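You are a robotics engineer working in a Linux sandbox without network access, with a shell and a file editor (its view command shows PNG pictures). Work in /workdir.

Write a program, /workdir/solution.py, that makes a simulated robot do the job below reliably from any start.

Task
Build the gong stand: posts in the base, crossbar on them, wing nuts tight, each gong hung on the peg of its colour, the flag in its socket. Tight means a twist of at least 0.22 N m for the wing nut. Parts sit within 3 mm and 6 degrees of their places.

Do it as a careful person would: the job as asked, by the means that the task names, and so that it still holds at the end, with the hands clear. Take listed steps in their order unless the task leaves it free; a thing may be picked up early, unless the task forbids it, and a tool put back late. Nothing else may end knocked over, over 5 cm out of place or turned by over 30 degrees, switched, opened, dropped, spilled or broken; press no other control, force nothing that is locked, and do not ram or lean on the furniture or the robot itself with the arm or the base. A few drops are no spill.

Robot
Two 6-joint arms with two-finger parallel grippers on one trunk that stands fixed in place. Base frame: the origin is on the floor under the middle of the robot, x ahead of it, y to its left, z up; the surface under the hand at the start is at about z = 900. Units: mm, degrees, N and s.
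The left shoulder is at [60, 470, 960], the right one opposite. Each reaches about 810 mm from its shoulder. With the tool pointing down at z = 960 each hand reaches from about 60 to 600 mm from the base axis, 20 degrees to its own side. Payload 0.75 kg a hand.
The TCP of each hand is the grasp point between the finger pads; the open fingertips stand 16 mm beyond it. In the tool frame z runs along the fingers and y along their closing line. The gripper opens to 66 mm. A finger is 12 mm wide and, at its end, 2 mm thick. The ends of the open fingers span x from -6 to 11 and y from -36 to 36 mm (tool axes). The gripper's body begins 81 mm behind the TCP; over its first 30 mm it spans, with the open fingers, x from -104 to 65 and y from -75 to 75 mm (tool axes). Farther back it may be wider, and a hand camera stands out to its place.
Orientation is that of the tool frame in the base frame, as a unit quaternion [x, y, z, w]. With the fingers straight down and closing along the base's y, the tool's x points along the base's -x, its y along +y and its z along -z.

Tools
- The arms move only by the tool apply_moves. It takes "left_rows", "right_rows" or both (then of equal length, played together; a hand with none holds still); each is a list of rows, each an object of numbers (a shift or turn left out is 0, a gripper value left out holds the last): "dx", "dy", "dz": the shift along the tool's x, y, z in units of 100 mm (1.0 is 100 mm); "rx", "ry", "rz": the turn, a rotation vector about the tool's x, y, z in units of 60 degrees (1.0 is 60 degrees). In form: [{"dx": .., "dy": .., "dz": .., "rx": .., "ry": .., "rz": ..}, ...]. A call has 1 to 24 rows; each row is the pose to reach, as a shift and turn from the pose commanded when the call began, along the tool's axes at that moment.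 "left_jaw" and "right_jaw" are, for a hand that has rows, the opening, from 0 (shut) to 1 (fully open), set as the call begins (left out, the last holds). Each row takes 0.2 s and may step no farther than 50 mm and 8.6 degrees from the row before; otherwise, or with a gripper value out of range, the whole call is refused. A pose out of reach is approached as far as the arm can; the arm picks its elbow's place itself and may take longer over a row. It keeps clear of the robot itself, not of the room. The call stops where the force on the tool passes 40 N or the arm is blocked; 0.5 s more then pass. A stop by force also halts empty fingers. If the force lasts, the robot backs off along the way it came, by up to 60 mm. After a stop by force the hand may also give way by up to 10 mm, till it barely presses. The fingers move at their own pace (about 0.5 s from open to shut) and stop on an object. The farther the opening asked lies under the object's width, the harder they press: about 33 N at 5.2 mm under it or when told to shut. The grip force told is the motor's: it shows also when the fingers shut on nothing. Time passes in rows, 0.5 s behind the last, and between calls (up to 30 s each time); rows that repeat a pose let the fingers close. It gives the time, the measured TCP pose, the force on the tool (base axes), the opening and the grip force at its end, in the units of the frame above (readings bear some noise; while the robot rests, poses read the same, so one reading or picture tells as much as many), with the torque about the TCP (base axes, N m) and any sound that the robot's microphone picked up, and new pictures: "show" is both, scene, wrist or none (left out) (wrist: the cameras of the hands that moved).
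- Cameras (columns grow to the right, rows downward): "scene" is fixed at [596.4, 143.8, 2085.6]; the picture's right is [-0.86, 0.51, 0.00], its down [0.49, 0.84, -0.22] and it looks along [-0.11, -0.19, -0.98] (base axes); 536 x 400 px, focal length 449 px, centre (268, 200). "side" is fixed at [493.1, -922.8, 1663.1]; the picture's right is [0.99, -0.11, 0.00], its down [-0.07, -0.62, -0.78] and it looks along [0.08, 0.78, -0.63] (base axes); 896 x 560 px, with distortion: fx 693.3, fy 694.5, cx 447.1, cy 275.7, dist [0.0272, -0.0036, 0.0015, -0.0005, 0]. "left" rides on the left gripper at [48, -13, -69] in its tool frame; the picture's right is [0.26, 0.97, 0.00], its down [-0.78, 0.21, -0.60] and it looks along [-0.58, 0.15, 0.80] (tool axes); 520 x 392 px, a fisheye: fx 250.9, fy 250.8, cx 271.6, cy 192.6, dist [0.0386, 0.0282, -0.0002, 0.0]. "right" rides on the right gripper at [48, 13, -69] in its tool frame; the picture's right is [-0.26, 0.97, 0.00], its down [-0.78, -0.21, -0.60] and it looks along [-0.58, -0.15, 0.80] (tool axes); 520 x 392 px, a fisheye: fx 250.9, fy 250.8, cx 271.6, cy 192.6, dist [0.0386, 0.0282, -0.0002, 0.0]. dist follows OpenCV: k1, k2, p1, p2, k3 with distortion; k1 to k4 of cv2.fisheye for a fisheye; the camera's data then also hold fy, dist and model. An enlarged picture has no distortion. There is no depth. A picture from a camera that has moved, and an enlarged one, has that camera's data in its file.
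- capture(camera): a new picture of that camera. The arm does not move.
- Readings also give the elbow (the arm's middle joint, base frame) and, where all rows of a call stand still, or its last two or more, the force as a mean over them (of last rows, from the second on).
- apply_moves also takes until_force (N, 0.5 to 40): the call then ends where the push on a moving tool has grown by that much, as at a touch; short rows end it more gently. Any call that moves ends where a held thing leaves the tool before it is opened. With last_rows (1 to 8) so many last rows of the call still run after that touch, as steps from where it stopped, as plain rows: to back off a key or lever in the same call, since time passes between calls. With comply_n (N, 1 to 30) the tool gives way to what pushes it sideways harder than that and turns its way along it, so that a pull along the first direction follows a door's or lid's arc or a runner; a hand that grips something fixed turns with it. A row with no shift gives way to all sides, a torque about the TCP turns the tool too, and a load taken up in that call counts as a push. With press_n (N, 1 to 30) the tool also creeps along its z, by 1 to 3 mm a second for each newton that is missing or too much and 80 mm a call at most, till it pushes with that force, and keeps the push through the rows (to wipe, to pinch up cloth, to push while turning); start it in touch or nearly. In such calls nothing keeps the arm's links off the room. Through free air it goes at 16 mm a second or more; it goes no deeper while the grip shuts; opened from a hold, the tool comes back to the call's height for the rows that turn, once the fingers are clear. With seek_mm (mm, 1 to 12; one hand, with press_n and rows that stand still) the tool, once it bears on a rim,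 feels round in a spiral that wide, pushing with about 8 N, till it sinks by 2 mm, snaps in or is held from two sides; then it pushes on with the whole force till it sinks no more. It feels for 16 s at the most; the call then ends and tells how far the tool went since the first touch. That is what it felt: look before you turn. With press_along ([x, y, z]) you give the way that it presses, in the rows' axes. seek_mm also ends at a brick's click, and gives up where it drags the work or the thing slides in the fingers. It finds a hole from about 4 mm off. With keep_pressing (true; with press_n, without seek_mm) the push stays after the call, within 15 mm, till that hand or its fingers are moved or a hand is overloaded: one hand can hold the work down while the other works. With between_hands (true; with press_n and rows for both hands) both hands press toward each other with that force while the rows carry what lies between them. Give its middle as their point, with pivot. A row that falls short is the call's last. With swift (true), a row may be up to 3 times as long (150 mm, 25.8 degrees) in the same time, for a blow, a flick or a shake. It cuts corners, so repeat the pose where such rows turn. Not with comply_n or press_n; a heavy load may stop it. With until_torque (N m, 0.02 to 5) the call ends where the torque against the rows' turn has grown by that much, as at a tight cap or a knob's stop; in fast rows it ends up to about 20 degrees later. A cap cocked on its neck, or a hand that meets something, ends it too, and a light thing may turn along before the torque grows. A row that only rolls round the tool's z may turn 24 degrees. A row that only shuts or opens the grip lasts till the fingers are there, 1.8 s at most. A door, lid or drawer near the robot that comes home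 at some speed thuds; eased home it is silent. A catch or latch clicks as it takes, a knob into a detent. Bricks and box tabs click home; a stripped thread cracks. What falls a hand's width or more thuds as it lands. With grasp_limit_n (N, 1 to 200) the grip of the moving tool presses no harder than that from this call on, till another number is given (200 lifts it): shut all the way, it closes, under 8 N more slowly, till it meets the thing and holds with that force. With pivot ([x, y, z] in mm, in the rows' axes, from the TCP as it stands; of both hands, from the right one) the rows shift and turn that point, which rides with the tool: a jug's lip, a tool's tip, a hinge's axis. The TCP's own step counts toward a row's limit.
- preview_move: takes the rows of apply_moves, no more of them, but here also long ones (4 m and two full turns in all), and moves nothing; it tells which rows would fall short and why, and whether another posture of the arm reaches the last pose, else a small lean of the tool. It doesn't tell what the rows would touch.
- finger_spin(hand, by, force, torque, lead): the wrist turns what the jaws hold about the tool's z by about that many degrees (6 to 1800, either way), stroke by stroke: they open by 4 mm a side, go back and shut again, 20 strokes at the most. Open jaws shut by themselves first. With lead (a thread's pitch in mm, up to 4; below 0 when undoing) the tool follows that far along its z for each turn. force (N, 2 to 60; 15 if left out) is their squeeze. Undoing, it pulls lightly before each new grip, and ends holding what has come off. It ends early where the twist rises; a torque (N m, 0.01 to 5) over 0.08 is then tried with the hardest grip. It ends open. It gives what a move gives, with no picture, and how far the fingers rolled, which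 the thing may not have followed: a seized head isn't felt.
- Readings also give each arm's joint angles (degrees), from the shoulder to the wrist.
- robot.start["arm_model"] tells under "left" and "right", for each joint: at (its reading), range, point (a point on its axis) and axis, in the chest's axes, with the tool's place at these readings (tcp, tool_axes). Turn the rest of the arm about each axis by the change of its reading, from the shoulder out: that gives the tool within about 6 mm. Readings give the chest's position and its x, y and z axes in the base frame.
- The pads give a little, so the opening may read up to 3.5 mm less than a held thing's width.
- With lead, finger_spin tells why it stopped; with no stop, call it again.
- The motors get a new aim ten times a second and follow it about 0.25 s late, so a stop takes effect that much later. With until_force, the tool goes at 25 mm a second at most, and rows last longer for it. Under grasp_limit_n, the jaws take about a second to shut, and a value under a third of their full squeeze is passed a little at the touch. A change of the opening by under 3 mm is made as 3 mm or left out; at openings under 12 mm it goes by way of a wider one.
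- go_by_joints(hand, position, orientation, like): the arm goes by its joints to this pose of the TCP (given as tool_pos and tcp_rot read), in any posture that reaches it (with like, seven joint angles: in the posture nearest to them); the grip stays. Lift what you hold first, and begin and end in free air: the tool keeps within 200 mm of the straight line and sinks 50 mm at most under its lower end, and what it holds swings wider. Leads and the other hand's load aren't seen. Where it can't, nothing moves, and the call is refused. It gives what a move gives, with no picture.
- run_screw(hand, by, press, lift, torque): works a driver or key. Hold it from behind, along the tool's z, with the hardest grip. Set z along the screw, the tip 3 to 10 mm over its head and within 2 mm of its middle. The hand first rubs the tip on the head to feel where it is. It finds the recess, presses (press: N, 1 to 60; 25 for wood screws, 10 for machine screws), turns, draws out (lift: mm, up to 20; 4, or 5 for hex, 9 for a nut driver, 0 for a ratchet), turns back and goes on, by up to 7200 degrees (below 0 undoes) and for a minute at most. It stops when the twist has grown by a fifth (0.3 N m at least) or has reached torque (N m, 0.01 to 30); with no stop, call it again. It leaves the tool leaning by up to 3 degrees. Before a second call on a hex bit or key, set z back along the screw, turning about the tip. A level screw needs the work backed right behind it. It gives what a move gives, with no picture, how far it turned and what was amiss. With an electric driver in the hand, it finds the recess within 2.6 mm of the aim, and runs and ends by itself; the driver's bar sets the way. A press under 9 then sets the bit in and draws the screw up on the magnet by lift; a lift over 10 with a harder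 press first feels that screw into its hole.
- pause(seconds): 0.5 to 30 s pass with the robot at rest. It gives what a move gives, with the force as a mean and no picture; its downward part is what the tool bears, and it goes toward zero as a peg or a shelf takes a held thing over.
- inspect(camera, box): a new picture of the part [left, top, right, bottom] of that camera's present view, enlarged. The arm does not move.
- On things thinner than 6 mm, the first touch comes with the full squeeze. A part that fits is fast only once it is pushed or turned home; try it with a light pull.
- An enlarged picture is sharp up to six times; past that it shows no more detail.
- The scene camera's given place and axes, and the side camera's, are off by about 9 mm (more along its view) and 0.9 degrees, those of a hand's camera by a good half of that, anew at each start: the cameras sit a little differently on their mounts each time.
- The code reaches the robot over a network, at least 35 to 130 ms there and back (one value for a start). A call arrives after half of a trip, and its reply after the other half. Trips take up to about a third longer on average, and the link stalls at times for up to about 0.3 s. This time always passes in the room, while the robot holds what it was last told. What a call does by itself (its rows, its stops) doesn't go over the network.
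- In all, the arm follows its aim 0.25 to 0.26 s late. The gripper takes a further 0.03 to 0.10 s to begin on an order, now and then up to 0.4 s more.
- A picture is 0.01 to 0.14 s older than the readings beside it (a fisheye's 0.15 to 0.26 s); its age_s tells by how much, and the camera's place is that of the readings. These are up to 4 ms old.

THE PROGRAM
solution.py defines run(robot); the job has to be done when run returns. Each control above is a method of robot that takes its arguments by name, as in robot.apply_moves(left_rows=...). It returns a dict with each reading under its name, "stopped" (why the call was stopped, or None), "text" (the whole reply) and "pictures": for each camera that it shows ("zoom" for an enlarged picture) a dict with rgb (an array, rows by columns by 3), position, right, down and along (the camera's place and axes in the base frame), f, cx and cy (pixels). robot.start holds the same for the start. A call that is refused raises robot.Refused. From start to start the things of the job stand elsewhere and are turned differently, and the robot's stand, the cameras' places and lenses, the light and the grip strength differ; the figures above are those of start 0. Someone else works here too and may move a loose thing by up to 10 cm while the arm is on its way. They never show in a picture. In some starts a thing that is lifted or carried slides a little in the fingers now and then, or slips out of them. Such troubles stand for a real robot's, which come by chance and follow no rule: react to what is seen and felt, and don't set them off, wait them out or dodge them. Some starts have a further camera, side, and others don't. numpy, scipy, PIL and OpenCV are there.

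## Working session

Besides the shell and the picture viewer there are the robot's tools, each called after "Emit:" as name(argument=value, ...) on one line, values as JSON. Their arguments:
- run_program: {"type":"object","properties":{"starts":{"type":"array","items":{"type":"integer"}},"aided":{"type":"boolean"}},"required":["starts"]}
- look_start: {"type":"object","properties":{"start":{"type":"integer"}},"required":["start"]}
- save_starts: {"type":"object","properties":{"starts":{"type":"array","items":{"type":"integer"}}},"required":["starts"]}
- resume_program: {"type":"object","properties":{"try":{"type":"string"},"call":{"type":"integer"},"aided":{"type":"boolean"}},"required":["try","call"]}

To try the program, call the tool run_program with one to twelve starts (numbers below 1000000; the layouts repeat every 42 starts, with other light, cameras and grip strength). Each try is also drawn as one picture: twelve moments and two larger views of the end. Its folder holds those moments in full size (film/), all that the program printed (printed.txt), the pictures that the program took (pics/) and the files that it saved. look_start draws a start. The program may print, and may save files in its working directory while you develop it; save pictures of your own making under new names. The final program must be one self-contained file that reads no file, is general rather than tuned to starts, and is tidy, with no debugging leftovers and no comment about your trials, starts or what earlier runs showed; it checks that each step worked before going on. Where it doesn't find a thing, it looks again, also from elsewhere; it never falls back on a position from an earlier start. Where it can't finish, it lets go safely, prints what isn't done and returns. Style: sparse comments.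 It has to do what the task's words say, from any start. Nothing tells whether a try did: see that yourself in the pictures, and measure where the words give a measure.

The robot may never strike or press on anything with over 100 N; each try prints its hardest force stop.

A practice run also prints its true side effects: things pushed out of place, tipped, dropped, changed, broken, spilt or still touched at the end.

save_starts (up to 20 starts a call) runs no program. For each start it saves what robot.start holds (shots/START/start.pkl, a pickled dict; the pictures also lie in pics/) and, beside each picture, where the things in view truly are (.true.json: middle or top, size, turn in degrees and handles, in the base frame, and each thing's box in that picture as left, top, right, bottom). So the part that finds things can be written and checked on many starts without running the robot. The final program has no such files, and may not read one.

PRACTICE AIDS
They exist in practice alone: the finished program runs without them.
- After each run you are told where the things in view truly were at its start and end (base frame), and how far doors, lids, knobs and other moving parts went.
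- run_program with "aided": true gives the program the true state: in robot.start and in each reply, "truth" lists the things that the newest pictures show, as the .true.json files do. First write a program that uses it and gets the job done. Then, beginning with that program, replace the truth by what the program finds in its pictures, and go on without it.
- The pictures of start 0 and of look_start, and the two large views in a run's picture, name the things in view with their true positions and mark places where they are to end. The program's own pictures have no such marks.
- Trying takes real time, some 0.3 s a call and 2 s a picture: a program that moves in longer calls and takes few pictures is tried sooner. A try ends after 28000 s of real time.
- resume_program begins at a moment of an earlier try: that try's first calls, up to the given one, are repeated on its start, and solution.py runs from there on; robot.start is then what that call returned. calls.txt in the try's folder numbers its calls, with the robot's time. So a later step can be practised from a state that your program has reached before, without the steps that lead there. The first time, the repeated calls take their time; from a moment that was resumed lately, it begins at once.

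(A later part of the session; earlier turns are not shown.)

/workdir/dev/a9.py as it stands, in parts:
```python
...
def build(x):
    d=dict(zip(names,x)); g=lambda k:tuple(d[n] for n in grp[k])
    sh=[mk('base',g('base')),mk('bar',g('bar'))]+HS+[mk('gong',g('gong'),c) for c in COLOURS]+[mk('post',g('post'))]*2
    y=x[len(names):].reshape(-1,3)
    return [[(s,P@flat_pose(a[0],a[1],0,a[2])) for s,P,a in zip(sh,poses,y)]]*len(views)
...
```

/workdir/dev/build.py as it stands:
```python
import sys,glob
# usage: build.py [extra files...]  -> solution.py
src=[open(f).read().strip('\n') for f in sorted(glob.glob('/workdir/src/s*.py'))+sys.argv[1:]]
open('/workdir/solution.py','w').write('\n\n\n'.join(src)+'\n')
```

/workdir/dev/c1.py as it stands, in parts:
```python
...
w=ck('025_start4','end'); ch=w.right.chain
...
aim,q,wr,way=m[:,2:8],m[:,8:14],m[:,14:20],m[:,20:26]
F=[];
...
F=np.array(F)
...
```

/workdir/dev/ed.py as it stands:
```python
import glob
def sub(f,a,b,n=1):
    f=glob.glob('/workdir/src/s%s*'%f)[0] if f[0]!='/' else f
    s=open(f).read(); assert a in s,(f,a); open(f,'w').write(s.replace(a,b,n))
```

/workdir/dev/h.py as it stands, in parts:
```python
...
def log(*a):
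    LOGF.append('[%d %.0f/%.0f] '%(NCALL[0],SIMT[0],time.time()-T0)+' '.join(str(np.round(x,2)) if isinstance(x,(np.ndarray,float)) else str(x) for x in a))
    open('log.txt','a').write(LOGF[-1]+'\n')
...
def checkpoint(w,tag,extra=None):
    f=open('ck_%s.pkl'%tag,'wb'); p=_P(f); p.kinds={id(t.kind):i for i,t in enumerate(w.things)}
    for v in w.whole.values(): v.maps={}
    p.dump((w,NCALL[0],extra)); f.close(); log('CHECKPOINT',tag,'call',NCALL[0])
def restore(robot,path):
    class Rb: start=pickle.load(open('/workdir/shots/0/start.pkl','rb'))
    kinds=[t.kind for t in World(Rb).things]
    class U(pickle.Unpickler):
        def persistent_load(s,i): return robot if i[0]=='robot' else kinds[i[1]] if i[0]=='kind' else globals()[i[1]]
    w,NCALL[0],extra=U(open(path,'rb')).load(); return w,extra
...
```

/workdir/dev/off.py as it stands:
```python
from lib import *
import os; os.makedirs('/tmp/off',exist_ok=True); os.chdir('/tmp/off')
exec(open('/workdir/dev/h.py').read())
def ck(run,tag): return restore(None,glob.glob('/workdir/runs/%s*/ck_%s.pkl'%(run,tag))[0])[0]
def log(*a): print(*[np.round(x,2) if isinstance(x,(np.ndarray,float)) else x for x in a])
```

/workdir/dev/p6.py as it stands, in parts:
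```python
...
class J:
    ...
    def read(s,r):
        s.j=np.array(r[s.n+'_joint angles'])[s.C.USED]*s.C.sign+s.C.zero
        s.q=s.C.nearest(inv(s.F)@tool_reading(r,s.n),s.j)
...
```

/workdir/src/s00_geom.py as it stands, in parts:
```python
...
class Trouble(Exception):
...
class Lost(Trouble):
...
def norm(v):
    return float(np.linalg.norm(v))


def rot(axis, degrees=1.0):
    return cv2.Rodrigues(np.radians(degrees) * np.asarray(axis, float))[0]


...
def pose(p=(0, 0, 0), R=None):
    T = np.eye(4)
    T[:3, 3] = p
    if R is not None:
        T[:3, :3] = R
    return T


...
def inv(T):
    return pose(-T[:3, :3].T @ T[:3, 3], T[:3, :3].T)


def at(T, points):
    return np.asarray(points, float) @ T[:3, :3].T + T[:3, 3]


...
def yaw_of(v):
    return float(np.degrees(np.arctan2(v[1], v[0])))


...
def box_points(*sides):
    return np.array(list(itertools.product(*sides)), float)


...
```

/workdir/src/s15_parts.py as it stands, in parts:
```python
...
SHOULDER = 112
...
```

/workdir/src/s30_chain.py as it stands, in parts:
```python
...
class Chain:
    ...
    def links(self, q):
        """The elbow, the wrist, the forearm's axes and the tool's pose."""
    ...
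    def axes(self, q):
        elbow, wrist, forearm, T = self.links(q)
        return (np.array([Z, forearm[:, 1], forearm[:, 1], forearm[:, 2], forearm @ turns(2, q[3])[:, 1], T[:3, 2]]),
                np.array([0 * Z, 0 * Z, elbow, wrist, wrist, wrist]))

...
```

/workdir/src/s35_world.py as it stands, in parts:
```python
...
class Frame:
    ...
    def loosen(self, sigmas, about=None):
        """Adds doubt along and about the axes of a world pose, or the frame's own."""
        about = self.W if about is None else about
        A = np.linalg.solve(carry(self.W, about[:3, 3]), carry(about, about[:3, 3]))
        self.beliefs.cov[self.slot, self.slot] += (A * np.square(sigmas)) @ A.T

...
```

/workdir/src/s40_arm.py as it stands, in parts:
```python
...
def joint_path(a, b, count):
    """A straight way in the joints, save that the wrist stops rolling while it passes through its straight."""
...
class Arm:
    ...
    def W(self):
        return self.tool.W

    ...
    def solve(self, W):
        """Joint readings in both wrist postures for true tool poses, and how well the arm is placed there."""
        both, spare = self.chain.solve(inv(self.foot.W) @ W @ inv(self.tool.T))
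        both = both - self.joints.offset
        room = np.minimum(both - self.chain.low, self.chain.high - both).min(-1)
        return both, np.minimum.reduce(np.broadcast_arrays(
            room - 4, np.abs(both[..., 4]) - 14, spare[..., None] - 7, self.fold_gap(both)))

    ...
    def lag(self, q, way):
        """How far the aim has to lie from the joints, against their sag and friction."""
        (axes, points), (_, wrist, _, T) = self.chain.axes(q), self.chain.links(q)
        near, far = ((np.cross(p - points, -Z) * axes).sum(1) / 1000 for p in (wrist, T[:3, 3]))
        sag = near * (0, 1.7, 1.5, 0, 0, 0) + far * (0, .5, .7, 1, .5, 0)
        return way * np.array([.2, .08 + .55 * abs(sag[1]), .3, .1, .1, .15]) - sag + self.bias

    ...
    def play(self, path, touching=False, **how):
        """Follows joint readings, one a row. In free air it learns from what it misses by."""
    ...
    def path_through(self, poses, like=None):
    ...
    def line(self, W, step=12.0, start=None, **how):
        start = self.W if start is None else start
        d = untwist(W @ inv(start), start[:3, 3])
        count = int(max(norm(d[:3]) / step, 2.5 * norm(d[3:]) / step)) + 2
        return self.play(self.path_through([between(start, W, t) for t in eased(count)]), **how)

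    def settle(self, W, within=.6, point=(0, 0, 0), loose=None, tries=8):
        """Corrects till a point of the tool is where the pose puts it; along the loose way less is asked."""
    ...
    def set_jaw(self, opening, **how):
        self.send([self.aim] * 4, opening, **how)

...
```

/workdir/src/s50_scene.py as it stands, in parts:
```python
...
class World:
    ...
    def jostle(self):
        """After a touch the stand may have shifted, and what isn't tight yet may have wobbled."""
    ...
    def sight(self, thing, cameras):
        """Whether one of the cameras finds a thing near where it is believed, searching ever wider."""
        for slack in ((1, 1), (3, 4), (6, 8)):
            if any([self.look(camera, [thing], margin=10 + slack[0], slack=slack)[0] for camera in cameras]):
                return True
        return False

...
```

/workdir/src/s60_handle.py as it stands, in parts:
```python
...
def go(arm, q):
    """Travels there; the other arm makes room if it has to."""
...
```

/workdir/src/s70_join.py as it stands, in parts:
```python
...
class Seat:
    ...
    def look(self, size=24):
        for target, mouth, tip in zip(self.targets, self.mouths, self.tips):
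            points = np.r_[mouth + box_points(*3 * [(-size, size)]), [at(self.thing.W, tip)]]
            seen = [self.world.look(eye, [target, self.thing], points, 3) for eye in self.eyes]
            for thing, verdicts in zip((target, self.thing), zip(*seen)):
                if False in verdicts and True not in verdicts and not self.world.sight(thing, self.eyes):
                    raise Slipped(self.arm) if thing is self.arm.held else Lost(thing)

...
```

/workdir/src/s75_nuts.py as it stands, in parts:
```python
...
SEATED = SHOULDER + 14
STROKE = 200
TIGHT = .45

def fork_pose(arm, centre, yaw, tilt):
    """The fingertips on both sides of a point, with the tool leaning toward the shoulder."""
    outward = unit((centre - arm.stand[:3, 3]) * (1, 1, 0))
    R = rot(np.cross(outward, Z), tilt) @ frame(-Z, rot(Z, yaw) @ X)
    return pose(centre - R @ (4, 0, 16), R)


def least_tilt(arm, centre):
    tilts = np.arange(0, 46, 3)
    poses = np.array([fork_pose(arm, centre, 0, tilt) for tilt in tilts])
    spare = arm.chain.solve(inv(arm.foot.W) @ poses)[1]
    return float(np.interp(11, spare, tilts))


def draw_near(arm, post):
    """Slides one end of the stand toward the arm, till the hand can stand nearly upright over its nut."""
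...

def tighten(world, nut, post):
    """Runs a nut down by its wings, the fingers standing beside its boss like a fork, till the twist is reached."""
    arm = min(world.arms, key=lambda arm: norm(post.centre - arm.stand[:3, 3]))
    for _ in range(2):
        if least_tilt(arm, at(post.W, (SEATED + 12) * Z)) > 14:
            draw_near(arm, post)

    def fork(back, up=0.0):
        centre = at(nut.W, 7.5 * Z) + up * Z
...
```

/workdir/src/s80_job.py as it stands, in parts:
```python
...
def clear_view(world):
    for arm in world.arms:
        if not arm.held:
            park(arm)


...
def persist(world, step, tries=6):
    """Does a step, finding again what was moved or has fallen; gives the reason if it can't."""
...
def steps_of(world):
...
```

```bash
cd /workdir; sed -n '225,310p' runs/025_start0/log.txt | cut -c1-170; python3 - <<'E'
import numpy as np
np.set_printoptions(precision=2,suppress=True,linewidth=200)
m=np.loadtxt('runs/025_start0/moves.txt')
for r in m[(m[:,0]>405)&(m[:,0]<452)]: print(int(r[0]),'q6 %.0f'%r[13],(r[2:8]-r[8:14]),r[14:17],r[17:20],r[-1])
E
```

```text
[276 463/442]   fit left post q 0.68 sup 33 [-0.4  0.9  0.1 -0.2  0.2  0.2] sd [1.2 1.3 1.1 1.1 1.1 1.3]
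[276 463/442]   fit left wing_nut q 0.75 sup 60 [ 0.2  0.   0.  -0.7  0.1 -0.2] sd [1.2 1.2 1.1 1.5 1.4 3.1]
[276 463/442] seat release  [-0.1  0.2 -0. ] [ 2.4  0.6 -0.8]
[276 463/442] STEP 4 a wing nut on its stud done
[276 463/442] CHECKPOINT 5 call 276
[279 469/447]   fit left post q 0.90 sup 46 [-0.9  1.5 -0.6  0.1  0.1 -0.2] sd [2.6 2.3 2.1 3.1 3.1 3.1]
[283 473/450]   fit left post q 0.85 sup 44 [-0.7 -0.4  0.5 -0.1 -0.1  0. ] sd [1.5 1.1 1.2 1.  1.3 1.3]
[286 477/454] closed left post 15.2 16
[290 484/461]   fit scene base q 0.74 sup 190 [ 4.7  5.1  1.2 -0.2  0.7 -1.6] sd [8.9 4.2 1.3 1.  1.  3.8]
[291 484/462]   fit left base q 0.84 sup 104 [-0.2 -0.4 -0.8 -0.1 -0.2  0. ] sd [1.3 1.3 1.2 1.  1.  1. ]
[292 484/463]   fit scene crossbar q 0.75 sup 340 [-0.7 -0.9 -0.8 -0.1 -0.1 -0.3] sd [3.6 2.3 1.7 1.1 4.3 1.3]
[293 484/464]   fit left base q 0.83 sup 103 [ 0.2 -0.  -0.2 -0.  -0.2 -0.1] sd [1.2 1.  1.1 1.  1.  1. ]
[293 484/464]   fit left post q 0.71 sup 36 [-0.5 -1.4  0.1  0.2 -0.1  0.2] sd [1.7 1.3 1.1 1.1 1.4 1.3]
[293 484/464] draw_near 22.4s left post
[298 503/477]   fit left crossbar q 0.71 sup 33 [-0.1  0.3 -0.5 -0.  -0.5  0.1] sd [1.3 1.3 1.5 1.1 1.9 1. ]
[299 503/478]   fit left wing_nut q 0.76 sup 66 [ 1.7  0.6 -1.6  0.1  0.6  3.4] sd [2.2 1.3 1.3 1.4 1.5 1.4]
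[301 505/480]   fit left crossbar q 0.78 sup 36 [ 0.2  0.2 -0.3 -0.1 -0.8  0.1] sd [1.  1.  1.3 1.1 1.8 1. ]
[302 505/481]   fit left wing_nut q 0.79 sup 55 [-0.  -0.5  0.3  0.5 -0.4  1.1] sd [1.  1.  1.2 1.3 1.2 1.2]
[310 520/494]   fit left crossbar q 0.75 sup 38 [-0.1 -0.4  1.   0.4 -1.1  0.1] sd [2.1 1.6 1.4 1.1 2.5 1.1]
[311 520/495]   fit left wing_nut q 0.79 sup 54 [ 1.  -0.5  0.6  0.4  0.3 -3.2] sd [ 2.1  1.7  1.3  1.6  1.7 14.7]
[322 537/511]   fit left crossbar q 0.77 sup 34 [ 0.5 -0.3  1.3  0.3 -0.   0.7] sd [2.2 1.6 1.4 1.1 2.8 1.2]
[323 537/512]   fit left wing_nut q 0.80 sup 56 [-0.6 -0.2  0.  -0.2  0.1 -3.8] sd [ 2.3  1.8  1.3  1.8  1.8 14.8]
[333 553/526]   fit left crossbar q 0.72 sup 35 [ 0.2 -0.4 -0.5  0.1 -1.  -0.3] sd [2.2 1.6 1.4 1.1 3.  1.2]
[334 553/526]   fit left wing_nut q 0.78 sup 55 [-0.   0.8  0.5 -0.1  0.4 -1.3] sd [ 2.3  1.8  1.3  1.9  1.9 14.8]
[345 570/540]   fit left crossbar q 0.85 sup 41 [-0.7  0.8 -0.4 -0.1 -0.6 -0.3] sd [2.2 1.6 1.4 1.1 3.  1.2]
[346 570/541]   fit left wing_nut q 0.81 sup 57 [ 1.  -0.5  0.5 -0.1  0.1 -1.2] sd [ 2.4  1.8  1.3  1.9  2.  14.8]
[354 583/552]   fit left crossbar q 0.88 sup 37 [ 0.1  0.3 -0.3 -0.1  0.5  0.2] sd [2.2 1.6 1.3 1.1 3.  1.2]
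[355 583/553]   fit left wing_nut q 0.80 sup 55 [-0.3 -0.3  0.3  0.  -0.2  0.7] sd [ 2.4  1.8  1.3  1.9  2.  14.8]
[362 593/563] STOP apply_moves stopped in row 3 (left hand): the held thing left the tool; the commanded pose is now the measured one
[366 600/569]   fit left crossbar q 0.79 sup 47 [-0.4  0.8 -0.4  0.   0.5  0.1] sd [2.2 1.6 1.3 1.1 3.  1.2]
[367 600/570]   fit left wing_nut q 0.79 sup 54 [ 0.6 -0.7  0.3  0.2 -0.   2.8] sd [ 2.4  1.8  1.3  1.9  2.1 14.8]
[378 616/584]   fit left post q 0.75 sup 43 [-0.5  1.5 -0.  -0.4 -0.1 -3.7] sd [1.8 1.6 1.3 1.2 1.3 1.6]
[378 616/584]   fit left crossbar q 0.73 sup 89 [ 0.4 -0.1 -0.4  0.   0.5  0. ] sd [2.1 1.5 1.4 1.1 2.4 1.2]
[379 616/585]   fit left wing_nut q 0.76 sup 56 [-0.2  0.2 -1.5 -0.1  1.3  0.3] sd [ 1.7  1.5  1.3  1.8  2.  14.8]
[387 629/599]   fit left post q 0.83 sup 36 [-1.1  0.2 -0.  -0.3 -0.4 -0.1] sd [1.7 1.5 1.2 1.1 1.3 1.3]
[387 629/599]   fit left crossbar q 0.75 sup 95 [-0.4  0.1  0.9 -0.3 -0.4 -0.1] sd [2.1 1.4 1.4 1.1 2.3 1.2]
[388 629/601]   fit left wing_nut q 0.75 sup 65 [ 0.5 -0.1 -0.4 -0.1  1.1 -3. ] sd [ 1.7  1.2  1.3  1.6  2.2 14.8]
[398 645/616]   fit left post q 0.90 sup 39 [-1.   0.1 -0.  -0.  -0.3 -0. ] sd [1.7 1.4 1.3 1.1 1.3 1.4]
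[398 645/616]   fit left crossbar q 0.76 sup 95 [ 0.1 -0.1  0.6 -0.3 -0.3 -0.2] sd [2.1 1.4 1.4 1.1 2.4 1.2]
[399 645/617]   fit left wing_nut q 0.76 sup 67 [ 1.7  0.1 -0.7 -0.1  2.1 -3.4] sd [ 1.7  1.2  1.3  1.6  2.2 14.8]
[410 662/634]   fit left post q 0.88 sup 37 [ 0.   0.2 -0.  -0.6 -0.1 -0. ] sd [1.7 1.4 1.3 1.1 1.3 1.4]
[410 662/635]   fit left crossbar q 0.75 sup 87 [ 0.4  0.5  0.1 -0.3 -0.  -0.3] sd [2.1 1.4 1.4 1.1 2.4 1.2]
[411 662/636]   fit left wing_nut q 0.76 sup 66 [ 0.5  0.3 -0.4 -0.3  0.1 -1.8] sd [ 1.7  1.2  1.3  1.7  2.2 14.8]
[420 677/652]   fit left post q 0.92 sup 40 [ 0.1 -0.1 -0.  -0.2 -0.3 -0. ] sd [1.7 1.4 1.3 1.1 1.3 1.4]
[420 677/652]   fit left crossbar q 0.72 sup 81 [-0.   0.1  0.3 -0.7 -0.2 -0. ] sd [2.1 1.4 1.4 1.1 2.4 1.2]
[421 677/653]   fit left wing_nut q 0.76 sup 64 [ 0.   0.1 -0.2  0.2 -0.6 -3.1] sd [ 1.7  1.2  1.3  1.7  2.1 14.7]
[429 691/668]   fit left post q 0.91 sup 45 [-0.9  1.  -0.5  0.4 -0.2  0.8] sd [1.6 1.4 1.3 1.1 1.3 1.4]
[429 691/668]   fit left crossbar q 0.72 sup 77 [-0.5 -0.2  0.  -0.2  0.1 -0.2] sd [2.1 1.4 1.3 1.1 2.4 1.2]
[430 691/669]   fit left wing_nut q 0.74 sup 61 [ 1.6 -1.2  0.  -0.2 -0.1 -3.4] sd [ 1.3  1.2  1.3  1.6  2.  14.7]
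[434 698/681] STOP apply_moves stopped in row 3 (left hand): the held thing left the tool; the commanded pose is now the measured one
[438 706/686]   fit left post q 0.50 sup 21 [-0.7  3.8 -0.   0.2 -0.  -0.2] sd [1.6 1.4 1.3 1.1 1.3 1.4]
[438 706/686]   fit left crossbar q 0.18 sup 20 [ 2.5  1.1 -1.1  0.5 -1.7 -2.2] sd [2.2 1.6 1.3 1.1 2.3 1.2]
[439 706/687]   fit left wing_nut q 0.72 sup 56 [ 1.7  1.9 -1.5  0.3 -0.5  1.7] sd [ 2.2  1.7  1.3  1.7  2.1 14.8]
[447 715/703] STOP apply_moves stopped in row 2 (left hand): the held thing left the tool; the commanded pose is now the measured one
[448 717/705] STOP apply_moves stopped in row 1 (left hand): the held thing left the tool; the commanded pose is now the measured one
[461 735/729]   fit left post q 0.06 sup 2 [ 0.1 -0.3  0.  -0.  -0.   0. ] sd [1.7 1.5 1.3 1.1 1.3 1.5]
[461 735/729]   fit left crossbar q 0.07 sup 5 [ 0.4 -0.5  0.1  0.  -0.6 -0.1] sd [2.8 1.9 1.4 1.1 3.  1.2]
[462 735/730]   fit left wing_nut q 0.12 sup 10 [-6.4 -0.1 -0.1  0.9 -3.3 14.8] sd [ 2.4  1.8  1.3  1.8  2.1 14.8]
[463 735/731]   fit left wing_nut q 0.13 sup 11 [-5.6  2.5 -0.9  0.7 -2.  15.1] sd [ 3.7  3.4  3.1  4.3  4.4 15.3]
[464 735/732]   fit left wing_nut q 0.23 sup 18 [ 17.1  -1.9  14.1   0.4   0.2 -15.7] sd [ 6.4  6.2  6.1  8.1  8.2 16.8]
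[464 735/732] TROUBLE Lost the wing nut is not where it was thought to be see<tighten
[468 751/743]   fit scene base q 0.03 sup 8 [-0.1  0.2  0.   0.2  0.   0.8] sd [1.7 1.5 1.3 1.  1.  1.1]
[469 751/744]   fit scene base q 0.05 sup 10 [-1.2  2.   0.1 -1.   0.6  2.5] sd [3.3 3.2 3.1 4.  4.  4. ]
[470 751/745]   fit scene base q 0.06 sup 12 [-3.9  2.2  0.4 -2.9  2.6  1.1] sd [6.2 6.1 6.1 8.  8.  8. ]
[483 751/756]   fit scene base q 0.84 sup 175 [-0.4 -0.3  1.6  0.2  0.8  0.1] sd [2.7 2.7 1.3 1.  1.  2.6]
[483 751/756] locate 11.0s  base
[485 761/759]   fit left wing_nut q 0.70 sup 53 [-2.6 -0.2  0.9 -0.2 -1.3 12.7] sd [ 2.8  2.1  1.6  1.8  2.2 14.8]
[486 761/760]   fit scene wing_nut q 0.72 sup 33 [-0.3 -0.8 -0.   0.5 -0.5  3. ] sd [1.5 1.6 1.5 1.4 1.4 2.9]
[486 761/760] refind 27.8s  wing nut
[490 771/766]   fit left post q 0.72 sup 36 [-0.5  0.1  0.   0.4  0.5  0.3] sd [1.3 1.3 1.3 1.1 1.1 1.5]
[490 771/766]   fit left crossbar q 0.81 sup 60 [-0.6 -0.6 -1.3  0.5  0.7  0.1] sd [2.7 1.7 1.4 1.2 2.9 1.3]
[491 771/767]   fit left wing_nut q 0.82 sup 51 [-0.3  0.4 -1.1  0.   0.  -0.4] sd [1.1 1.1 1.2 1.3 1.4 1.4]
[493 773/769]   fit left post q 0.74 sup 33 [ 0.8 -0.9  0.   0.  -0.2 -0.1] sd [1.1 1.1 1.2 1.  1.1 1.3]
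[493 773/769]   fit left crossbar q 0.80 sup 67 [ 0.5  0.1 -0.5  0.1 -0.1  0.2] sd [1.1 1.  1.2 1.1 1.5 1.1]
[494 773/770]   fit left wing_nut q 0.88 sup 55 [ 0.8  1.1 -1.1 -0.7  0.9  0.2] sd [1.1 1.  1.2 1.3 1.3 1.2]
[505 785/784] STOP apply_moves stopped in row 3 (left hand): the held thing left the tool; the commanded pose is now the measured one
[516 802/810]   fit left post q 0.08 sup 2 [ 0.1  0.  -0.   0.  -0.  -0. ] sd [1.6 1.4 1.3 1.1 1.2 1.3]
[516 802/810]   fit left crossbar q 0.17 sup 12 [ 5.  -1.3  0.4 -0.2  0.1  0.6] sd [2.2 1.6 1.3 1.2 2.2 1.2]
[517 802/811]   fit left wing_nut q 0.11 sup 8 [ 0.2  0.  -0.1 -0.1  0.4 17. ] sd [ 2.3  1.8  1.3  1.6  1.8 14.7]
[518 802/812]   fit left wing_nut q 0.30 sup 18 [-4.4  9.4  1.5  0.3 -1.1  6.2] sd [ 3.6  3.4  3.1  4.2  4.3 15.2]
[519 802/813]   fit left wing_nut q 0.32 sup 20 [-4.8  8.7  3.   1.7 -1.6  7.5] sd [ 6.3  6.2  6.   8.1  8.1 16.7]
[519 802/813] TROUBLE Lost the wing nut is not where it was thought to be see<tighten
[522 813/820]   fit scene base q 0.14 sup 31 [-0.9  0.5  0.  -0.   0.2 -1.1] sd [1.1 1.2 1.3 1.  1.  1. ]
[523 813/821]   fit scene base q 0.57 sup 118 [-7.8  5.2  1.7  1.4  2.5  3.1] sd [3.1 3.1 3.1 4.  4.  4. ]
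[525 817/824]   fit left wing_nut q 0.56 sup 45 [ -1.5   8.9 -10.   -2.5  -0.3  -0.9] sd [ 5.4  4.5  6.5  2.4  2.8 14.7]
[526 817/825]   fit scene wing_nut q 0.25 sup 12 [-2.3  2.6  1.3 -0.7 -0.6 -0.3] sd [1.5 2.3 1.9 1.5 1.4 2.4]
406 q6 149 [ 0.25  0.68 -0.62 -0.07  0.03 -0.22] [-3.4  3.6 -1.6] [-0.04 -0.01 -0.01] 20.6
407 q6 149 [ 0.26  0.72 -0.72 -0.15  0.17 -0.22] [-1.1  1.2 -1. ] [-0.01  0.01 -0.04] 49.7
408 q6 149 [ 0.25 -1.26  0.18 -0.25 -0.55  0.1 ] [ 0.5 -1.1 -0.2] [0.02 0.02 0.01] 49.7
409 q6 -45 [ 0.26  0.65 -0.68  0.01 -0.11 -0.26] [-2.5  3.3 -1.7] [-0.01 -0.04  0.02] 49.7
412 q6 -45 [ 0.29  1.09 -0.75  0.05  0.5   0.04] [-0.4  0.8  0.4] [ 0.    0.06 -0.03] 49.7
413 q6 -45 [ 0.28  0.79 -0.78  0.11  0.13  0.13] [-3.   2.8 -2.1] [-0.03 -0.03  0.01] 49.7
414 q6 -45 [ 0.21  0.83 -0.9   0.12  0.37  0.08] [-0.6  0.  -0.3] [0.01 0.02 0.03] 20.6
415 q6 155 [ 0.24 -0.34 -0.54  0.19  0.69  0.28] [ 2.1 -4.2  1.8] [-0.03  0.01  0.03] 21.0
416 q6 145 [ 0.27  0.46 -0.29 -0.1  -0.21 -0.25] [-3.2  3.7 -2.3] [ 0.    0.   -0.04] 20.6
417 q6 145 [ 0.23  0.36 -0.08 -0.12 -0.32 -0.07] [-2.2  3.6 -1.2] [ 0.    0.02 -0.01] 49.7
418 q6 145 [ 0.25 -1.14  0.61  0.04 -0.27 -0.03] [ 2.  -2.4  1.2] [ 0.   -0.01  0.03] 49.7
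419 q6 -50 [ 0.32  0.61 -0.59 -0.13  0.32 -0.06] [ 0.  -0.2  0. ] [0.01 0.04 0.  ] 49.7
422 q6 -50 [ 0.31  0.5  -0.27 -0.04 -0.01  0.02] [-3.3  3.5 -1.6] [-0.01 -0.04  0.04] 49.7
423 q6 -50 [ 0.27  0.29  0.05  0.06 -0.19 -0.01] [-1.4  2.1 -1.4] [0.   0.03 0.01] 20.6
424 q6 150 [ 0.38 -0.5  -0.32 -0.03  0.7   0.41] [ 3.  -5.1  2.9] [-0.02  0.06  0.07] 21.1
425 q6 140 [ 0.27  0.63 -0.46  0.05  0.09 -0.32] [-0.9  1.  -0.8] [ 0.01  0.   -0.02] 20.8
426 q6 140 [ 0.3   0.63 -0.64 -0.12  0.1  -0.31] [-3.6  3.3 -2. ] [-0.02 -0.01 -0.02] 49.8
427 q6 140 [ 0.31 -0.94 -0.17 -0.17 -0.19 -0.32] [-0.7 -0.4 -0.5] [ 0.02 -0.02 -0.02] 49.8
428 q6 -54 [ 0.28  0.54 -0.42 -0.08 -0.16 -0.54] [-2.8  2.9 -1.8] [ 0.   -0.02 -0.02] 49.8
431 q6 -54 [-0.03  0.8  -0.9   0.12  0.23 -0.64] [-3.5  3.6 -2.5] [-0.02  0.01 -0.01] 49.8
432 q6 -55 [-0.02  0.76 -0.83 -0.01  0.27 -0.3 ] [1.  1.3 0.4] [ 0.01  0.   -0.03] 20.8
433 q6 143 [-0.09 -0.91  0.51  0.03 -0.3   1.44] [ 1.4 -2.   2.1] [0.05 0.12 0.41] 22.8
434 q6 134 [0. 0. 0. 0. 0. 0.] [-1.4  2.  -0.5] [-0.03  0.01  0.03] 21.1
435 q6 134 [0. 0. 0. 0. 0. 0.] [ 0.2  0.3 -1.1] [ 0.   -0.02  0.01] 50.2
436 q6 134 [-0.26 -0.92 -0.54 -0.03  0.04  0.29] [ 0.4  1.1 -1.4] [-0.04  0.    0.03] 50.2
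437 q6 -59 [ 0.17  0.2  -0.03  0.18  0.2  -0.42] [ 1.2 -1.7  1.2] [ 0.02  0.02 -0.05] 50.2
440 q6 -60 [ 0.2   0.29 -0.06  0.26 -0.09 -0.26] [-2.3  3.1 -1.6] [-0.01 -0.07 -0.01] 50.2
441 q6 -60 [ 0.21 -0.19 -0.5   0.21 -0.06 -0.18] [-2.2  1.6 -1. ] [ 0.01  0.02 -0.01] 50.2
442 q6 -60 [ 0.09 -0.21 -0.64  0.21  0.68 -0.15] [ 2.2 -3.   2. ] [ 0.04 -0.01 -0.05] 21.1
443 q6 -38 [-0.23  0.32 -0.14 -0.04  0.17  0.46] [0.1 0.9 0.6] [-0.04  0.02  0.07] 21.1
444 q6 -17 [-0.6   0.37 -0.12  0.02  0.43  0.82] [ 0.2 -1.5  0.6] [-0.09  0.19  0.26] 23.8
445 q6 -12 [-0.56  0.48  0.19  0.05  0.61  1.02] [ 2.2 -1.4  3.1] [-0.16  0.21  0.29] 23.9
446 q6 -7 [-0.49  0.43  0.34  0.    0.58  1.04] [-0.2 -0.6  1. ] [-0.21  0.13  0.23] 23.8
447 q6 -1 [0. 0. 0. 0. 0. 0.] [-0.4 -0.2 -0.7] [-0.27  0.1   0.1 ] 20.2
448 q6 1 [0. 0. 0. 0. 0. 0.] [ 0.6 -1.2  1.2] [ 0.02  0.02 -0.05] 21.4
449 q6 42 [ 0.5  -1.14  0.95  0.63  0.14  1.16] [ 3.7 -9.6  2.9] [-0.02  0.01  0.16] 21.2
450 q6 47 [ 0.96 -1.23  1.2   0.59  0.06  1.08] [  3.1 -10.5   4. ] [0.   0.   0.16] 21.2
451 q6 52 [ 0.96 -0.81  0.48  0.73  0.44  1.13] [  2.5 -10.9   3.4] [0.   0.06 0.15] 21.1
```

```bash
cd /workdir/dev; grep -v ' fit ' ../runs/025_start1/log.txt | sed -n '24,40p' | cut -c1-220; cat >> c1.py <<'E'
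print('----')
from scipy.optimize import least_squares
wd=m[:,-3]; bar=((wd>17.3)&(wd<18.1))|((wd>13.1)&(wd<13.9)); post=(wd>14.9)&(wd<15.5)
print(bar.sum(),post.sum())
y=aim-q
for j in range(6):
    el,wr_,tc,cam=(F[:,i,j] for i in range(4))
    def model(p):
        sag=p[0]*wr_+p[1]*tc+p[2]*el*(j==1)+tc*(p[3]*bar+p[4]*post)
        return way[:,j]*(p[5]+p[6]*np.abs(sag))-sag
    r=least_squares(lambda p:np.r_[(model(p)-y[:,j])[ok],.01*p],np.array([1,.5,0,0,0,.2,.1]),loss='soft_l1',f_scale=.15)
    res=(model(r.x)-y[:,j])[ok]; print(j,r.x.round(2),'mad %.3f sd %.3f'%(np.median(np.abs(res))*1.48,res.std()),[np.median(res[m[ok,-1]==i]).round(2) for i in range(4)],[np.median(res[m[ok,1]==i]).round(2) for i in (-1,1)])
old=np.array([w.right.lag(a,b)-w.right.bias for a,b in zip(q,way)]); print((np.median(np.abs(old-y)[ok],0)*1.48).round(3),(np.median(np.abs(old+m[:,26:32]-y)[ok],0)*1.48).round(3))
E
python3 c1.py | sed -n '/----/,$p'
```

```text
[122 239/208] plan 1.0s post ('right', 0.0, array([ 0. ,  0.5, -0.9]), array([-0.,  1., 76.])) ('right', 2.5, array([ 0. ,  0.5, -0.9]), array([-0.,  1., 76.]))
[125 250/218] seat watch  [ 0.  -1.3 41. ] [-0.3 -2.3 -1.2]
[129 253/223] seat hover (32, 1.5) [-0.8 -0.2 31.6] [ 0.7  1.2 -0.6]
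[133 256/228] seat hover (28.5,) [-0.2 -0.3 27.6] [-1.4 -0.6 -0.1]
[136 258/232] seat touched  [ 0.3 -0.2 18.8] [ 0.1 -0.2 -0.2]
[140 261/238] seat touched  [ 0.6 -0.1 -0.2] [-4.5 -2.3  8.4]
[145 266/244] seat release  [ 0.4 -0.1  0.5] [-1.1  0.5 -1.7]
[145 266/244] STEP 1 a post in the base done
[145 266/244] CHECKPOINT 2 call 145
[145 266/245] plan 0.2s crossbar ('right', 6.6, array([-0.3,  0. , -0.9]), array([17.,  0., 18.])) ('right', 4.2, array([-0.3,  0. , -0.9]), array([17.,  0., 18.]))
[153 279/255] closed right crossbar 17.7 18
[155 281/258] plan 0.0s crossbar ('right', 0.0, array([-0.3, -0. , -0.9]), array([16.,  0., 18.])) ('right', 3.0, array([-0.3, -0. , -0.9]), array([16.,  0., 18.]))
[160 300/279] seat watch  [-7.9  0.2  8.3 -2.3  2.3 43.8] [-3.5 -2.6 -4.3]
[169 307/291] seat hover (32, 1.5) [-1.6 -0.3 31.5 -0.8 -0.3 32.5] [-1.5  1.1 -4. ]
[174 307/298] STOP apply_moves stopped in row 3 (right hand): the held thing left the tool; the commanded pose is now the measured one
[174 310/298] TROUBLE Slipped the crossbar slipped from the right hand send<_send2<play<line<hover<g<enter<lay_bar
[176 313/300] shed 1.7s right
----
58 178
0 [-0.    0.    0.    0.    0.    0.28  0.  ] mad 0.098 sd 0.132 [np.float64(-0.0), np.float64(-0.02), np.float64(-0.03), np.float64(-0.04)] [np.float64(-0.02), np.float64(-0.03)]
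1 [1.1  0.79 1.02 0.69 0.32 0.16 0.48] mad 0.158 sd 0.176 [np.float64(0.02), np.float64(-0.02), np.float64(0.02), np.float64(0.01)] [np.float64(0.0), np.float64(0.01)]
2 [ 1.08  0.84 -0.    0.78  0.08  0.21  0.3 ] mad 0.231 sd 0.245 [np.float64(0.03), np.float64(0.0), np.float64(-0.03), np.float64(-0.01)] [np.float64(0.01), np.float64(-0.01)]
3 [0.   2.16 0.   2.42 0.55 0.1  0.17] mad 0.218 sd 0.260 [np.float64(-0.07), np.float64(0.01), np.float64(0.02), np.float64(-0.04)] [np.float64(-0.03), np.float64(0.0)]
4 [ 0.    1.5  -0.    1.22  1.08  0.07  0.36] mad 0.212 sd 0.227 [np.float64(-0.05), np.float64(-0.02), np.float64(-0.06), np.float64(0.01)] [np.float64(-0.01), np.float64(-0.05)]
5 [0.   0.   0.   0.   0.   0.22 0.  ] mad 0.237 sd 0.274 [np.float64(0.01), np.float64(-0.06), np.float64(-0.11), np.float64(-0.01)] [np.float64(-0.05), np.float64(-0.03)]
[0.12 0.25 0.27 0.3  0.23 0.25] [0.1  0.19 0.23 0.27 0.23 0.26]
```

```bash
cd /workdir/dev; cat > /tmp/e.py <<'E'
from ed import sub
sub('40','''        (axes, points), (_, wrist, _, T) = self.chain.axes(q), self.chain.links(q)
        near, far = ((np.cross(p - points, -Z) * axes).sum(1) / 1000 for p in (wrist, T[:3, 3]))
        sag = near * (0, 1.7, 1.5, 0, 0, 0) + far * (0, .5, .7, 1, .5, 0)
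        return way * np.array([.2, .08 + .55 * abs(sag[1]), .3, .1, .1, .15]) - sag + self.bias
''','''        (axes, points), (elbow, wrist, _, T) = self.chain.axes(q), self.chain.links(q)
        levers = np.array([(np.cross(p - points, -Z) * axes).sum(1) / 1000 for p in (elbow, wrist, T[:3, 3])])
        sag = (levers * SAG).sum(0) + levers[2] * LOAD_SAG * (self.held.kind.volume if self.held else 0)
        return way * (FRICTION[0] + FRICTION[1] * np.abs(sag)) - sag + self.bias
''')
sub('40','''OPEN = 66
''','''OPEN = 66
# Degrees that each joint gives way: per metre of lever to elbow, wrist and tool, per litre of load, and by friction
SAG = np.array([(0, 1, 0, 0, 0, 0), (0, 1.1, 1.1, 0, 0, 0), (0, .8, .85, 2.1, 1.5, 0)])
LOAD_SAG = np.array([0, 7.5, 8, 24, 13, 0])
FRICTION = np.array([(.25, .14, .19, .1, .07, .18), (0, .45, .28, .15, .3, 0)])
''')
sub('40','''                self.aim = self.q
''','''                self.bias = np.zeros(6)
                self.aim = self.q + self.lag(self.q, 0)
''')
sub('45','''        self.size = norm(np.ptp(self.points, axis=0))
''','''        self.size, self.volume = norm(np.ptp(self.points, axis=0)), sum(8e-6 * half.prod() for _, half in boxes)
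''')
E
python3 /tmp/e.py; python3 - <<'E'
import re
s=open('/workdir/src/s75_nuts.py').read()
i=s.index('def tighten(')
s=s[:i]+'''def turn_fork(arm, fork, span):
    """One stroke, in small steps once the nut bears; gives how far it went and the twist that it met."""
    start, back, torque, stopped = arm.W, 0.0, 0.0, None
    for _ in range(30):
        gently = torque > .12 or stopped
        goal = min(back + 4, span) if gently else span
        path = arm.path_through([fork(a) for a in np.linspace(back, goal, int((goal - back) / 7) + 3)[1:]])
        stopped = arm.play(path, touching=True, **({} if gently else dict(until_torque=.15)))
        back = (yaw_of(start[:3, 1]) - yaw_of(arm.W[:3, 1]) + 60) % 360 - 60 if stopped else goal
        torque = 0.0 if stopped else arm.wrench[5]
        if back >= span or torque > TIGHT or arm.width > FORK + 5 or norm(arm.wrench[:3]) > 12:
            break
    return back, torque


def tighten(world, nut, post):
    """Runs a nut down by its wings, the fingers standing beside its boss like a fork, till the twist is reached."""
    arm = min(world.arms, key=lambda arm: norm(post.centre - arm.stand[:3, 3]))
    for _ in range(2):
        if least_tilt(arm, at(post.W, (SEATED + 12) * Z)) > 14:
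            draw_near(arm, post)

    def fork(back, up=0.0):
        centre = at(nut.W, 7 * Z) + up * Z
        return fork_pose(arm, centre, yaw - back, least_tilt(arm, centre + 5 * Z))

    def first_posture(up):
        centre, wings = at(nut.W, 7 * Z) + up * Z, yaw_of(nut.W[:3, 0])
        options = [(q, a) for a in (wings + 80, wings + 260)
                   for q in arm.solve(fork_pose(arm, centre, a, least_tilt(arm, centre + 5 * Z)))[0]
                   if abs(q[3]) < 90 and q[5] > arm.chain.low[5] + 6]
        return min(options, key=lambda option: option[0][5])

    def see():
        near = at(nut.W, box_points((-25, 25), (-25, 25), (-40, 25)))
        if False in world.look(arm.name, [post, world.bar], near, 3):
            world.base.loosen((2, 2, 0, 0, 0, 3), nut.W)
            if not world.sight(world.base, ("scene",)):
                raise Lost(world.base)
            world.look(arm.name, [post, world.bar], near, 3)
        if not world.sight(nut, (arm.name,)):
            raise Lost(nut)

    arm.set_jaw(50)
    q, yaw = first_posture(35)
    go(arm, q)
    see()
    for _ in range(24):
        q, yaw = first_posture(6)
        arm.play(joint_path(arm.q, q, 4 + int(np.abs(q - arm.q).max() / 22)), swift=True)
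        see()
        arm.line(fork(0))
        arm.settle(fork(0), 1.2, tries=4)
        arm.set_jaw(FORK)
        back, torque = turn_fork(arm, fork, min(STROKE, arm.chain.high[5] - 5 - arm.q[5]))
        turn = max(back + (yaw_of(nut.W[:3, 0]) + 45 - yaw + 90) % 180 - 90, 0)
        arm.line(fork(back - 10), touching=True)
        arm.set_jaw(50)
        nut.T = nut.T @ pose((0, 0, -turn / 360), rot(Z, -turn))
        nut.loosen((.3, .3, .2, .7, .7, 12))
        world.jostle()
        arm.line(fork(back - 10, 6))
        if torque > TIGHT:
            arm.line(fork(back - 10, 35))
            see()
            if at(inv(world.bar.W), nut.W[:3, 3])[2] > SEATED - SHOULDER + 2.5:
                raise Trouble("a wing nut binds before it is down")
            world.tight.append(nut)
            return
    raise Trouble("a wing nut doesn't come tight")
'''
s=s.replace('TIGHT = .45','FORK = 19\nTIGHT = .4')
open('/workdir/src/s75_nuts.py','w').write(s)
E
cat > r1.py <<'E'
RESUME=%r
@guarded
def run(robot):
    path,k0,k1=RESUME
    w,x=restore(robot,path)
    for t in w.things: t.__dict__.setdefault('mounted',False)
    steps=steps_of(w) if x is None else x
    for k,(name,step) in enumerate(steps_of(w)):
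        if not k0<=k<k1: continue
        if k>k0: checkpoint(w,str(k))
        why=persist(w,step)
        log('STEP',k,name,why or 'done')
        if why: print('not done',name,why); break
    checkpoint(w,'end')
    clear_view(w)
    print('troubles',sum('TROUBLE' in l for l in LOGF),'sim',SIMT[0])
E
cat > res.py <<'E'
import sys,glob,os
# usage: res.py run tag k0 k1
run,tag,k0,k1=sys.argv[1:5]
p=glob.glob('/workdir/runs/%s*/ck_%s.pkl'%(run,tag))[0]
open('/tmp/r1.py','w').write(open('/workdir/dev/r1.py').read().replace('%r',repr((p,int(k0),int(k1))),1))
os.system('cd /workdir/dev; python3 build.py h.py /tmp/r1.py')
print(os.path.basename(os.path.dirname(p)),[l for l in open(os.path.dirname(p)+'/log.txt') if 'CHECKPOINT '+tag+' ' in l])
E
python3 res.py 025_start0 5 5 14
```

```text
025_start0 ['[276 463/442] CHECKPOINT 5 call 276\n']Traceback (most recent call last):
  File "/tmp/e.py", line 1, in <module>
    from ed import sub
ModuleNotFoundError: No module named 'ed'
```

```bash
cd /workdir/dev; echo 'export PYTHONPATH=/workdir/dev' >> ~/.bashrc; PYTHONPATH=/workdir/dev python3 /tmp/e.py && python3 res.py 025_start0 5 5 14 && python3 -c "import ast;ast.parse(open('/workdir/solution.py').read())"
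```

```text
025_start0 ['[276 463/442] CHECKPOINT 5 call 276\n']
```

Emit:
resume_program(try="025_start0", call=276)

```text
start 0: the program ran to its end; ended at 1360 s after 528 calls; force stops 0; side effects: none; picture: runs/026_start0/film.png
truly, at the start (base frame, mm): gong stand base middle [459.0, -84.0, 917.0], turned -94.0 degrees; square post middle [431.0, -331.0, 974.0], turned -71.0 degrees; square post middle [447.0, -378.0, 974.0], turned -71.0 degrees; white gong middle [376.0, 212.0, 942.0], turned -69.0 degrees; yellow gong middle [467.0, 184.0, 940.0], turned -69.0 degrees; orange gong middle [426.0, 293.0, 938.0], turned -69.0 degrees; red gong middle [355.0, 266.0, 936.0], turned -69.0 degrees; green gong middle [447.0, 238.0, 935.0], turned -69.0 degrees; blue gong middle [396.0, 157.0, 933.0], turned -69.0 degrees; crossbar middle [347.0, -89.0, 914.0], turned -81.0 degrees; wind flag middle [469.0, -441.0, 942.0], turned -71.0 degrees; wing nut middle [362.0, -395.0, 908.0], turned -79.0 degrees; wing nut middle [331.0, -284.0, 908.0], turned 41.0 degrees; slotted gong holder middle [411.0, 225.0, 908.0], turned -69.0 degrees; post holder middle [447.0, -378.0, 912.0], turned -71.0 degrees; wax tin lid middle [575.0, -220.0, 919.0], turned -90.0 degrees
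truly, at the end (base frame, mm): gong stand base middle [438.0, -81.0, 917.0], turned -87.0 degrees; square post middle [430.0, 53.0, 977.0], turned 92.0 degrees; square post middle [446.0, -216.0, 977.0], turned 1.0 degrees; white gong middle [407.0, 19.0, 1003.0], turned -86.0 degrees; yellow gong middle [467.0, 184.0, 940.0], turned -70.0 degrees; orange gong middle [412.0, -71.0, 1007.0], turned -86.0 degrees; red gong middle [415.0, -110.0, 1009.0], turned -87.0 degrees; green gong middle [447.0, 239.0, 935.0], turned -69.0 degrees; blue gong middle [419.0, -185.0, 1012.0], turned -87.0 degrees; crossbar middle [425.0, -82.0, 1034.0], turned -86.0 degrees; wind flag middle [469.0, -441.0, 942.0], turned -71.0 degrees; wing nut middle [446.0, -216.0, 1045.0], turned 145.0 degrees; wing nut middle [430.0, 53.0, 1045.0], turned 90.0 degrees; post holder middle [447.0, -378.0, 912.0], turned -71.0 degrees; empty rifle magazine middle [575.0, 585.0, 927.0], turned -78.0 degrees; hex key middle [575.0, 480.0, 902.0], turned -70.0 degrees
truly, parts that move: kitchen scale tare button slides from 0 (shut) to 2 (open) mm: -0 at the start, -0 to -0 on the way, -0 at the end; top store unit drawer slides from 0 (shut) to 475 (open) mm: 0 at the start, 0 to 0 on the way, 0 at the end
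not done the green gong on its peg no grip brings the green gong to its place
troubles 6 sim 1359.9
calls 804 real 1281
```

```bash
cd /workdir; grep -v ' fit ' runs/026_start0/log.txt | cut -c1-200 | sed 's/array//g; s/stopped in row//; s/the commanded pose is now the measured one//'; python3 - <<'E'
import numpy as np
np.set_printoptions(precision=2,suppress=True,linewidth=200)
m=np.loadtxt('runs/026_start0/moves.txt')
for r in m[(m[:,19]>.1)]: print(int(r[0]),'q6 %.0f'%r[13],(r[2:8]-r[8:14]),r[14:17],r[17:20],r[-1])
E
```

```text
[285 477/362] closed left post 15.2 16
[292 483/373] draw_near 22.4s left post
[465 773/679] STOP apply_moves  19 (left hand): the torque grew by the amount asked; 
[473 785/689] STEP 5 a wing nut tight done
[473 785/689] CHECKPOINT 6 call 473
[623 1042/973] STOP apply_moves  15 (right hand): the torque grew by the amount asked; 
[629 1052/985] STOP apply_moves  3 (right hand): the held thing left the tool; 
[634 1057/989] STEP 6 a wing nut tight done
[634 1057/989] CHECKPOINT 7 call 634
[634 1057/990] plan 0.2s red gong ('left', 2.9, ([ 0. , -0.3, -1. ]), ([ 0., -1., 66.])) ('right', 4.0, ([ 0., -1., -0.]), ([ 0., 11., 20.]))
[646 1074/1001] closed left red gong 19.0 20
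[648 1076/1003] plan 0.1s red gong ('left', 0.0, ([ 0. , -0.3, -1. ]), ([-0., -2., 65.])) ('right', 4.0, ([ 0.,  1., -0.]), ([  0., -11.,  20.]))
[660 1098/1025] closed right red gong 28.9 30
[663 1102/1029] pass_to 25.1s right  red gong
[663 1102/1029] plan 0.1s red gong ('right', 0.0, ([-0.,  1., -0.]), ([  0., -10.,  20.])) ('right', 3.0, ([-0.,  1., -0.]), ([  0., -10.,  20.]))
[668 1122/1047] seat watch  [-28.7  -3.7  -2.1] [-0.8 -0.7  0.6]
[671 1124/1051] seat hover (18, 1.5) [-17.9  -1.7  -1. ] [-0.2 -1.1 -0.2]
[675 1127/1055] seat hover (14.5,) [-14.   -0.7   0. ] [-1.1 -1.8  0.2]
[678 1128/1059] seat touched  [-0.4 -0.3  0.2] [-0.6 -1.6  0.2]
[681 1133/1062] seat hover (0, 0.7, ([-0. , -0. , -3.2])) [ 0.2  0.2 -2.9] [ 0.7  1.7 -1. ]
[685 1136/1067] seat release  [ 0.3  0.2 -2.9] [ 0.9  3.4 -1.8]
[685 1136/1067] STEP 7 the red gong on its peg done
[685 1136/1067] CHECKPOINT 8 call 685
[685 1136/1067] plan 0.2s white gong ('left', 2.8, ([ 0. ,  0.7, -0.7]), ([  0., -11.,  71.])) ('left', 3.9, ([ 0. ,  0.7, -0.7]), ([  0., -11.,  71.]))
[694 1152/1078] closed left white gong 19.1 20
[696 1154/1081] plan 0.2s white gong ('left', 0.0, ([ 0. ,  0.7, -0.7]), ([ -0., -11.,  71.])) ('left', 3.7, ([ 0. ,  0.7, -0.7]), ([ -0., -11.,  71.]))
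[702 1180/1107] seat watch  [-28.6  -2.4  -1.9] [-0.2  1.6 -0.8]
[705 1182/1111] seat hover (18, 1.5) [-18.2  -1.3  -1.3] [-1.2  4.3 -2. ]
[716 1192/1121] seat hover (14.5,) [-14.3  -1.2  -2. ] [ 1.4 -2.8  0.7]
[719 1193/1125] seat touched  [-1.5  0.4 -0.1] [-1.1  3.6 -2.1]
[722 1198/1128] seat hover (0, 0.7, ([-0. , -0. , -3.2])) [ 0.3  0.6 -3.6] [-0.3  0.3  1.3]
[726 1201/1133] seat release  [ 0.4  0.5 -3.2] [ 0.6 -0.1 -1.2]
[726 1201/1133] STEP 8 the white gong on its peg done
[726 1201/1133] CHECKPOINT 9 call 726
[726 1201/1134] plan 0.2s blue gong ('right', 6.8, ([ 0. ,  1. , -0.3]), ([ 0., -9., 55.])) ('right', 3.7, ([ 0. ,  1. , -0.3]), ([ 0., -9., 55.]))
[740 1231/1153] closed right blue gong 19.0 20
[742 1233/1156] plan 0.1s blue gong ('right', 0.0, ([-0. ,  1. , -0.3]), ([  0., -10.,  57.])) ('right', 4.5, ([-0. ,  1. , -0.3]), ([  0., -10.,  57.]))
[748 1254/1174] seat watch  [-30.6  -2.7  -3.3] [-0.5 -0.3  0.7]
[752 1257/1179] seat hover (18, 1.5) [-18.4  -1.2  -1.4] [-0.3 -1.9 -1.3]
[755 1259/1182] seat hover (14.5,) [-14.8  -1.2  -0.2] [-1.7 -2.5 -0.9]
[758 1261/1185] seat touched  [-0.  -0.5  0.7] [-1.5 -1.2 -1.1]
[761 1265/1189] seat hover (0, 0.7, ([-0. , -0. , -3.2])) [ 0.   0.2 -3. ] [-0.1  1.3  0.8]
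[765 1268/1194] seat release  [-0.3  0.3 -3. ] [2.2 1.7 0. ]
[765 1268/1194] STEP 9 the blue gong on its peg done
[765 1268/1194] CHECKPOINT 10 call 765
[765 1268/1194] plan 0.3s orange gong ('left', 38.7, ([ 0. ,  1. , -0.3]), ([  0., -13.,  66.])) ('left', 35.8, ([ 0. ,  1. , -0.3]), ([  0., -13.,  66.]))
[774 1285/1205] closed left orange gong 19.0 20
[776 1287/1208] plan 0.2s orange gong ('left', 0.0, ([ 0. ,  1. , -0.3]), ([  0., -13.,  66.])) ('left', 5.7, ([ 0. ,  1. , -0.3]), ([  0., -13.,  66.]))
[783 1314/1230] seat watch  [-29.2  -1.1  -0.4] [0.2 0.7 0.2]
[786 1317/1235] seat hover (18, 1.5) [-18.8  -1.2  -1.2] [-0.7  2.3 -1.2]
[791 1321/1240] seat hover (14.5,) [-14.1  -1.1  -0.2] [-1.1  4.5 -0.2]
[794 1323/1244] seat touched  [-0.1  0.2 -0.7] [-1.   5.3 -1.6]
[796 1326/1246] seat hover (0, 0.7, ([-0. , -0. , -3.2])) [ 0.2 -0.5 -2.9] [-0.2 -2.7 -0.1]
[800 1329/1251] seat release  [-0.  -0.3 -2.9] [ 0.8 -4.9  0. ]
[800 1329/1251] STEP 10 the orange gong on its peg done
[800 1329/1251] CHECKPOINT 11 call 800
[800 1329/1253] TROUBLE Trouble no grip brings the green gong to its place plan<g<bring<fetch<hang_gong
[800 1329/1256] TROUBLE Trouble no grip brings the green gong to its place plan<g<bring<fetch<hang_gong
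[800 1329/1258] TROUBLE Trouble no grip brings the green gong to its place plan<g<bring<fetch<hang_gong
[800 1329/1260] TROUBLE Trouble no grip brings the green gong to its place plan<g<bring<fetch<hang_gong
[800 1329/1262] TROUBLE Trouble no grip brings the green gong to its place plan<g<bring<fetch<hang_gong
[800 1329/1264] TROUBLE Trouble no grip brings the green gong to its place plan<g<bring<fetch<hang_gong
[800 1329/1264] STEP 11 the green gong on its peg no grip brings the green gong to its place
[800 1329/1264] CHECKPOINT end call 800
466 q6 75 [-0.38 -1.91 -0.23  0.28 -0.18  1.12] [ 2.1 -3.1  3.6] [-0.06  0.36  0.35] 16.6
467 q6 79 [-0.39 -1.78 -0.46  0.26  0.02  1.19] [ 2.6 -3.9  4.4] [0.   0.39 0.44] 16.7
624 q6 94 [ 0.23 -1.6  -0.21 -0.22  0.13  1.14] [2.1 1.2 2.5] [-0.01  0.08  0.21] 19.9
625 q6 98 [ 0.03 -1.64 -0.15  0.16  0.13  1.38] [2.  0.3 0.8] [0.02 0.   0.32] 20.2
626 q6 102 [-0.24 -1.77  0.05  0.34 -0.01  1.33] [2.9 0.2 2.2] [-0.01  0.03  0.4 ] 20.4
627 q6 106 [-0.34 -1.71 -0.03  0.29  0.08  1.22] [4.  2.1 2.6] [-0.03 -0.03  0.36] 20.6
628 q6 110 [-0.32 -1.7  -0.05  0.25  0.11  1.79] [3.4 1.1 2.9] [0.01 0.01 0.49] 20.6
```

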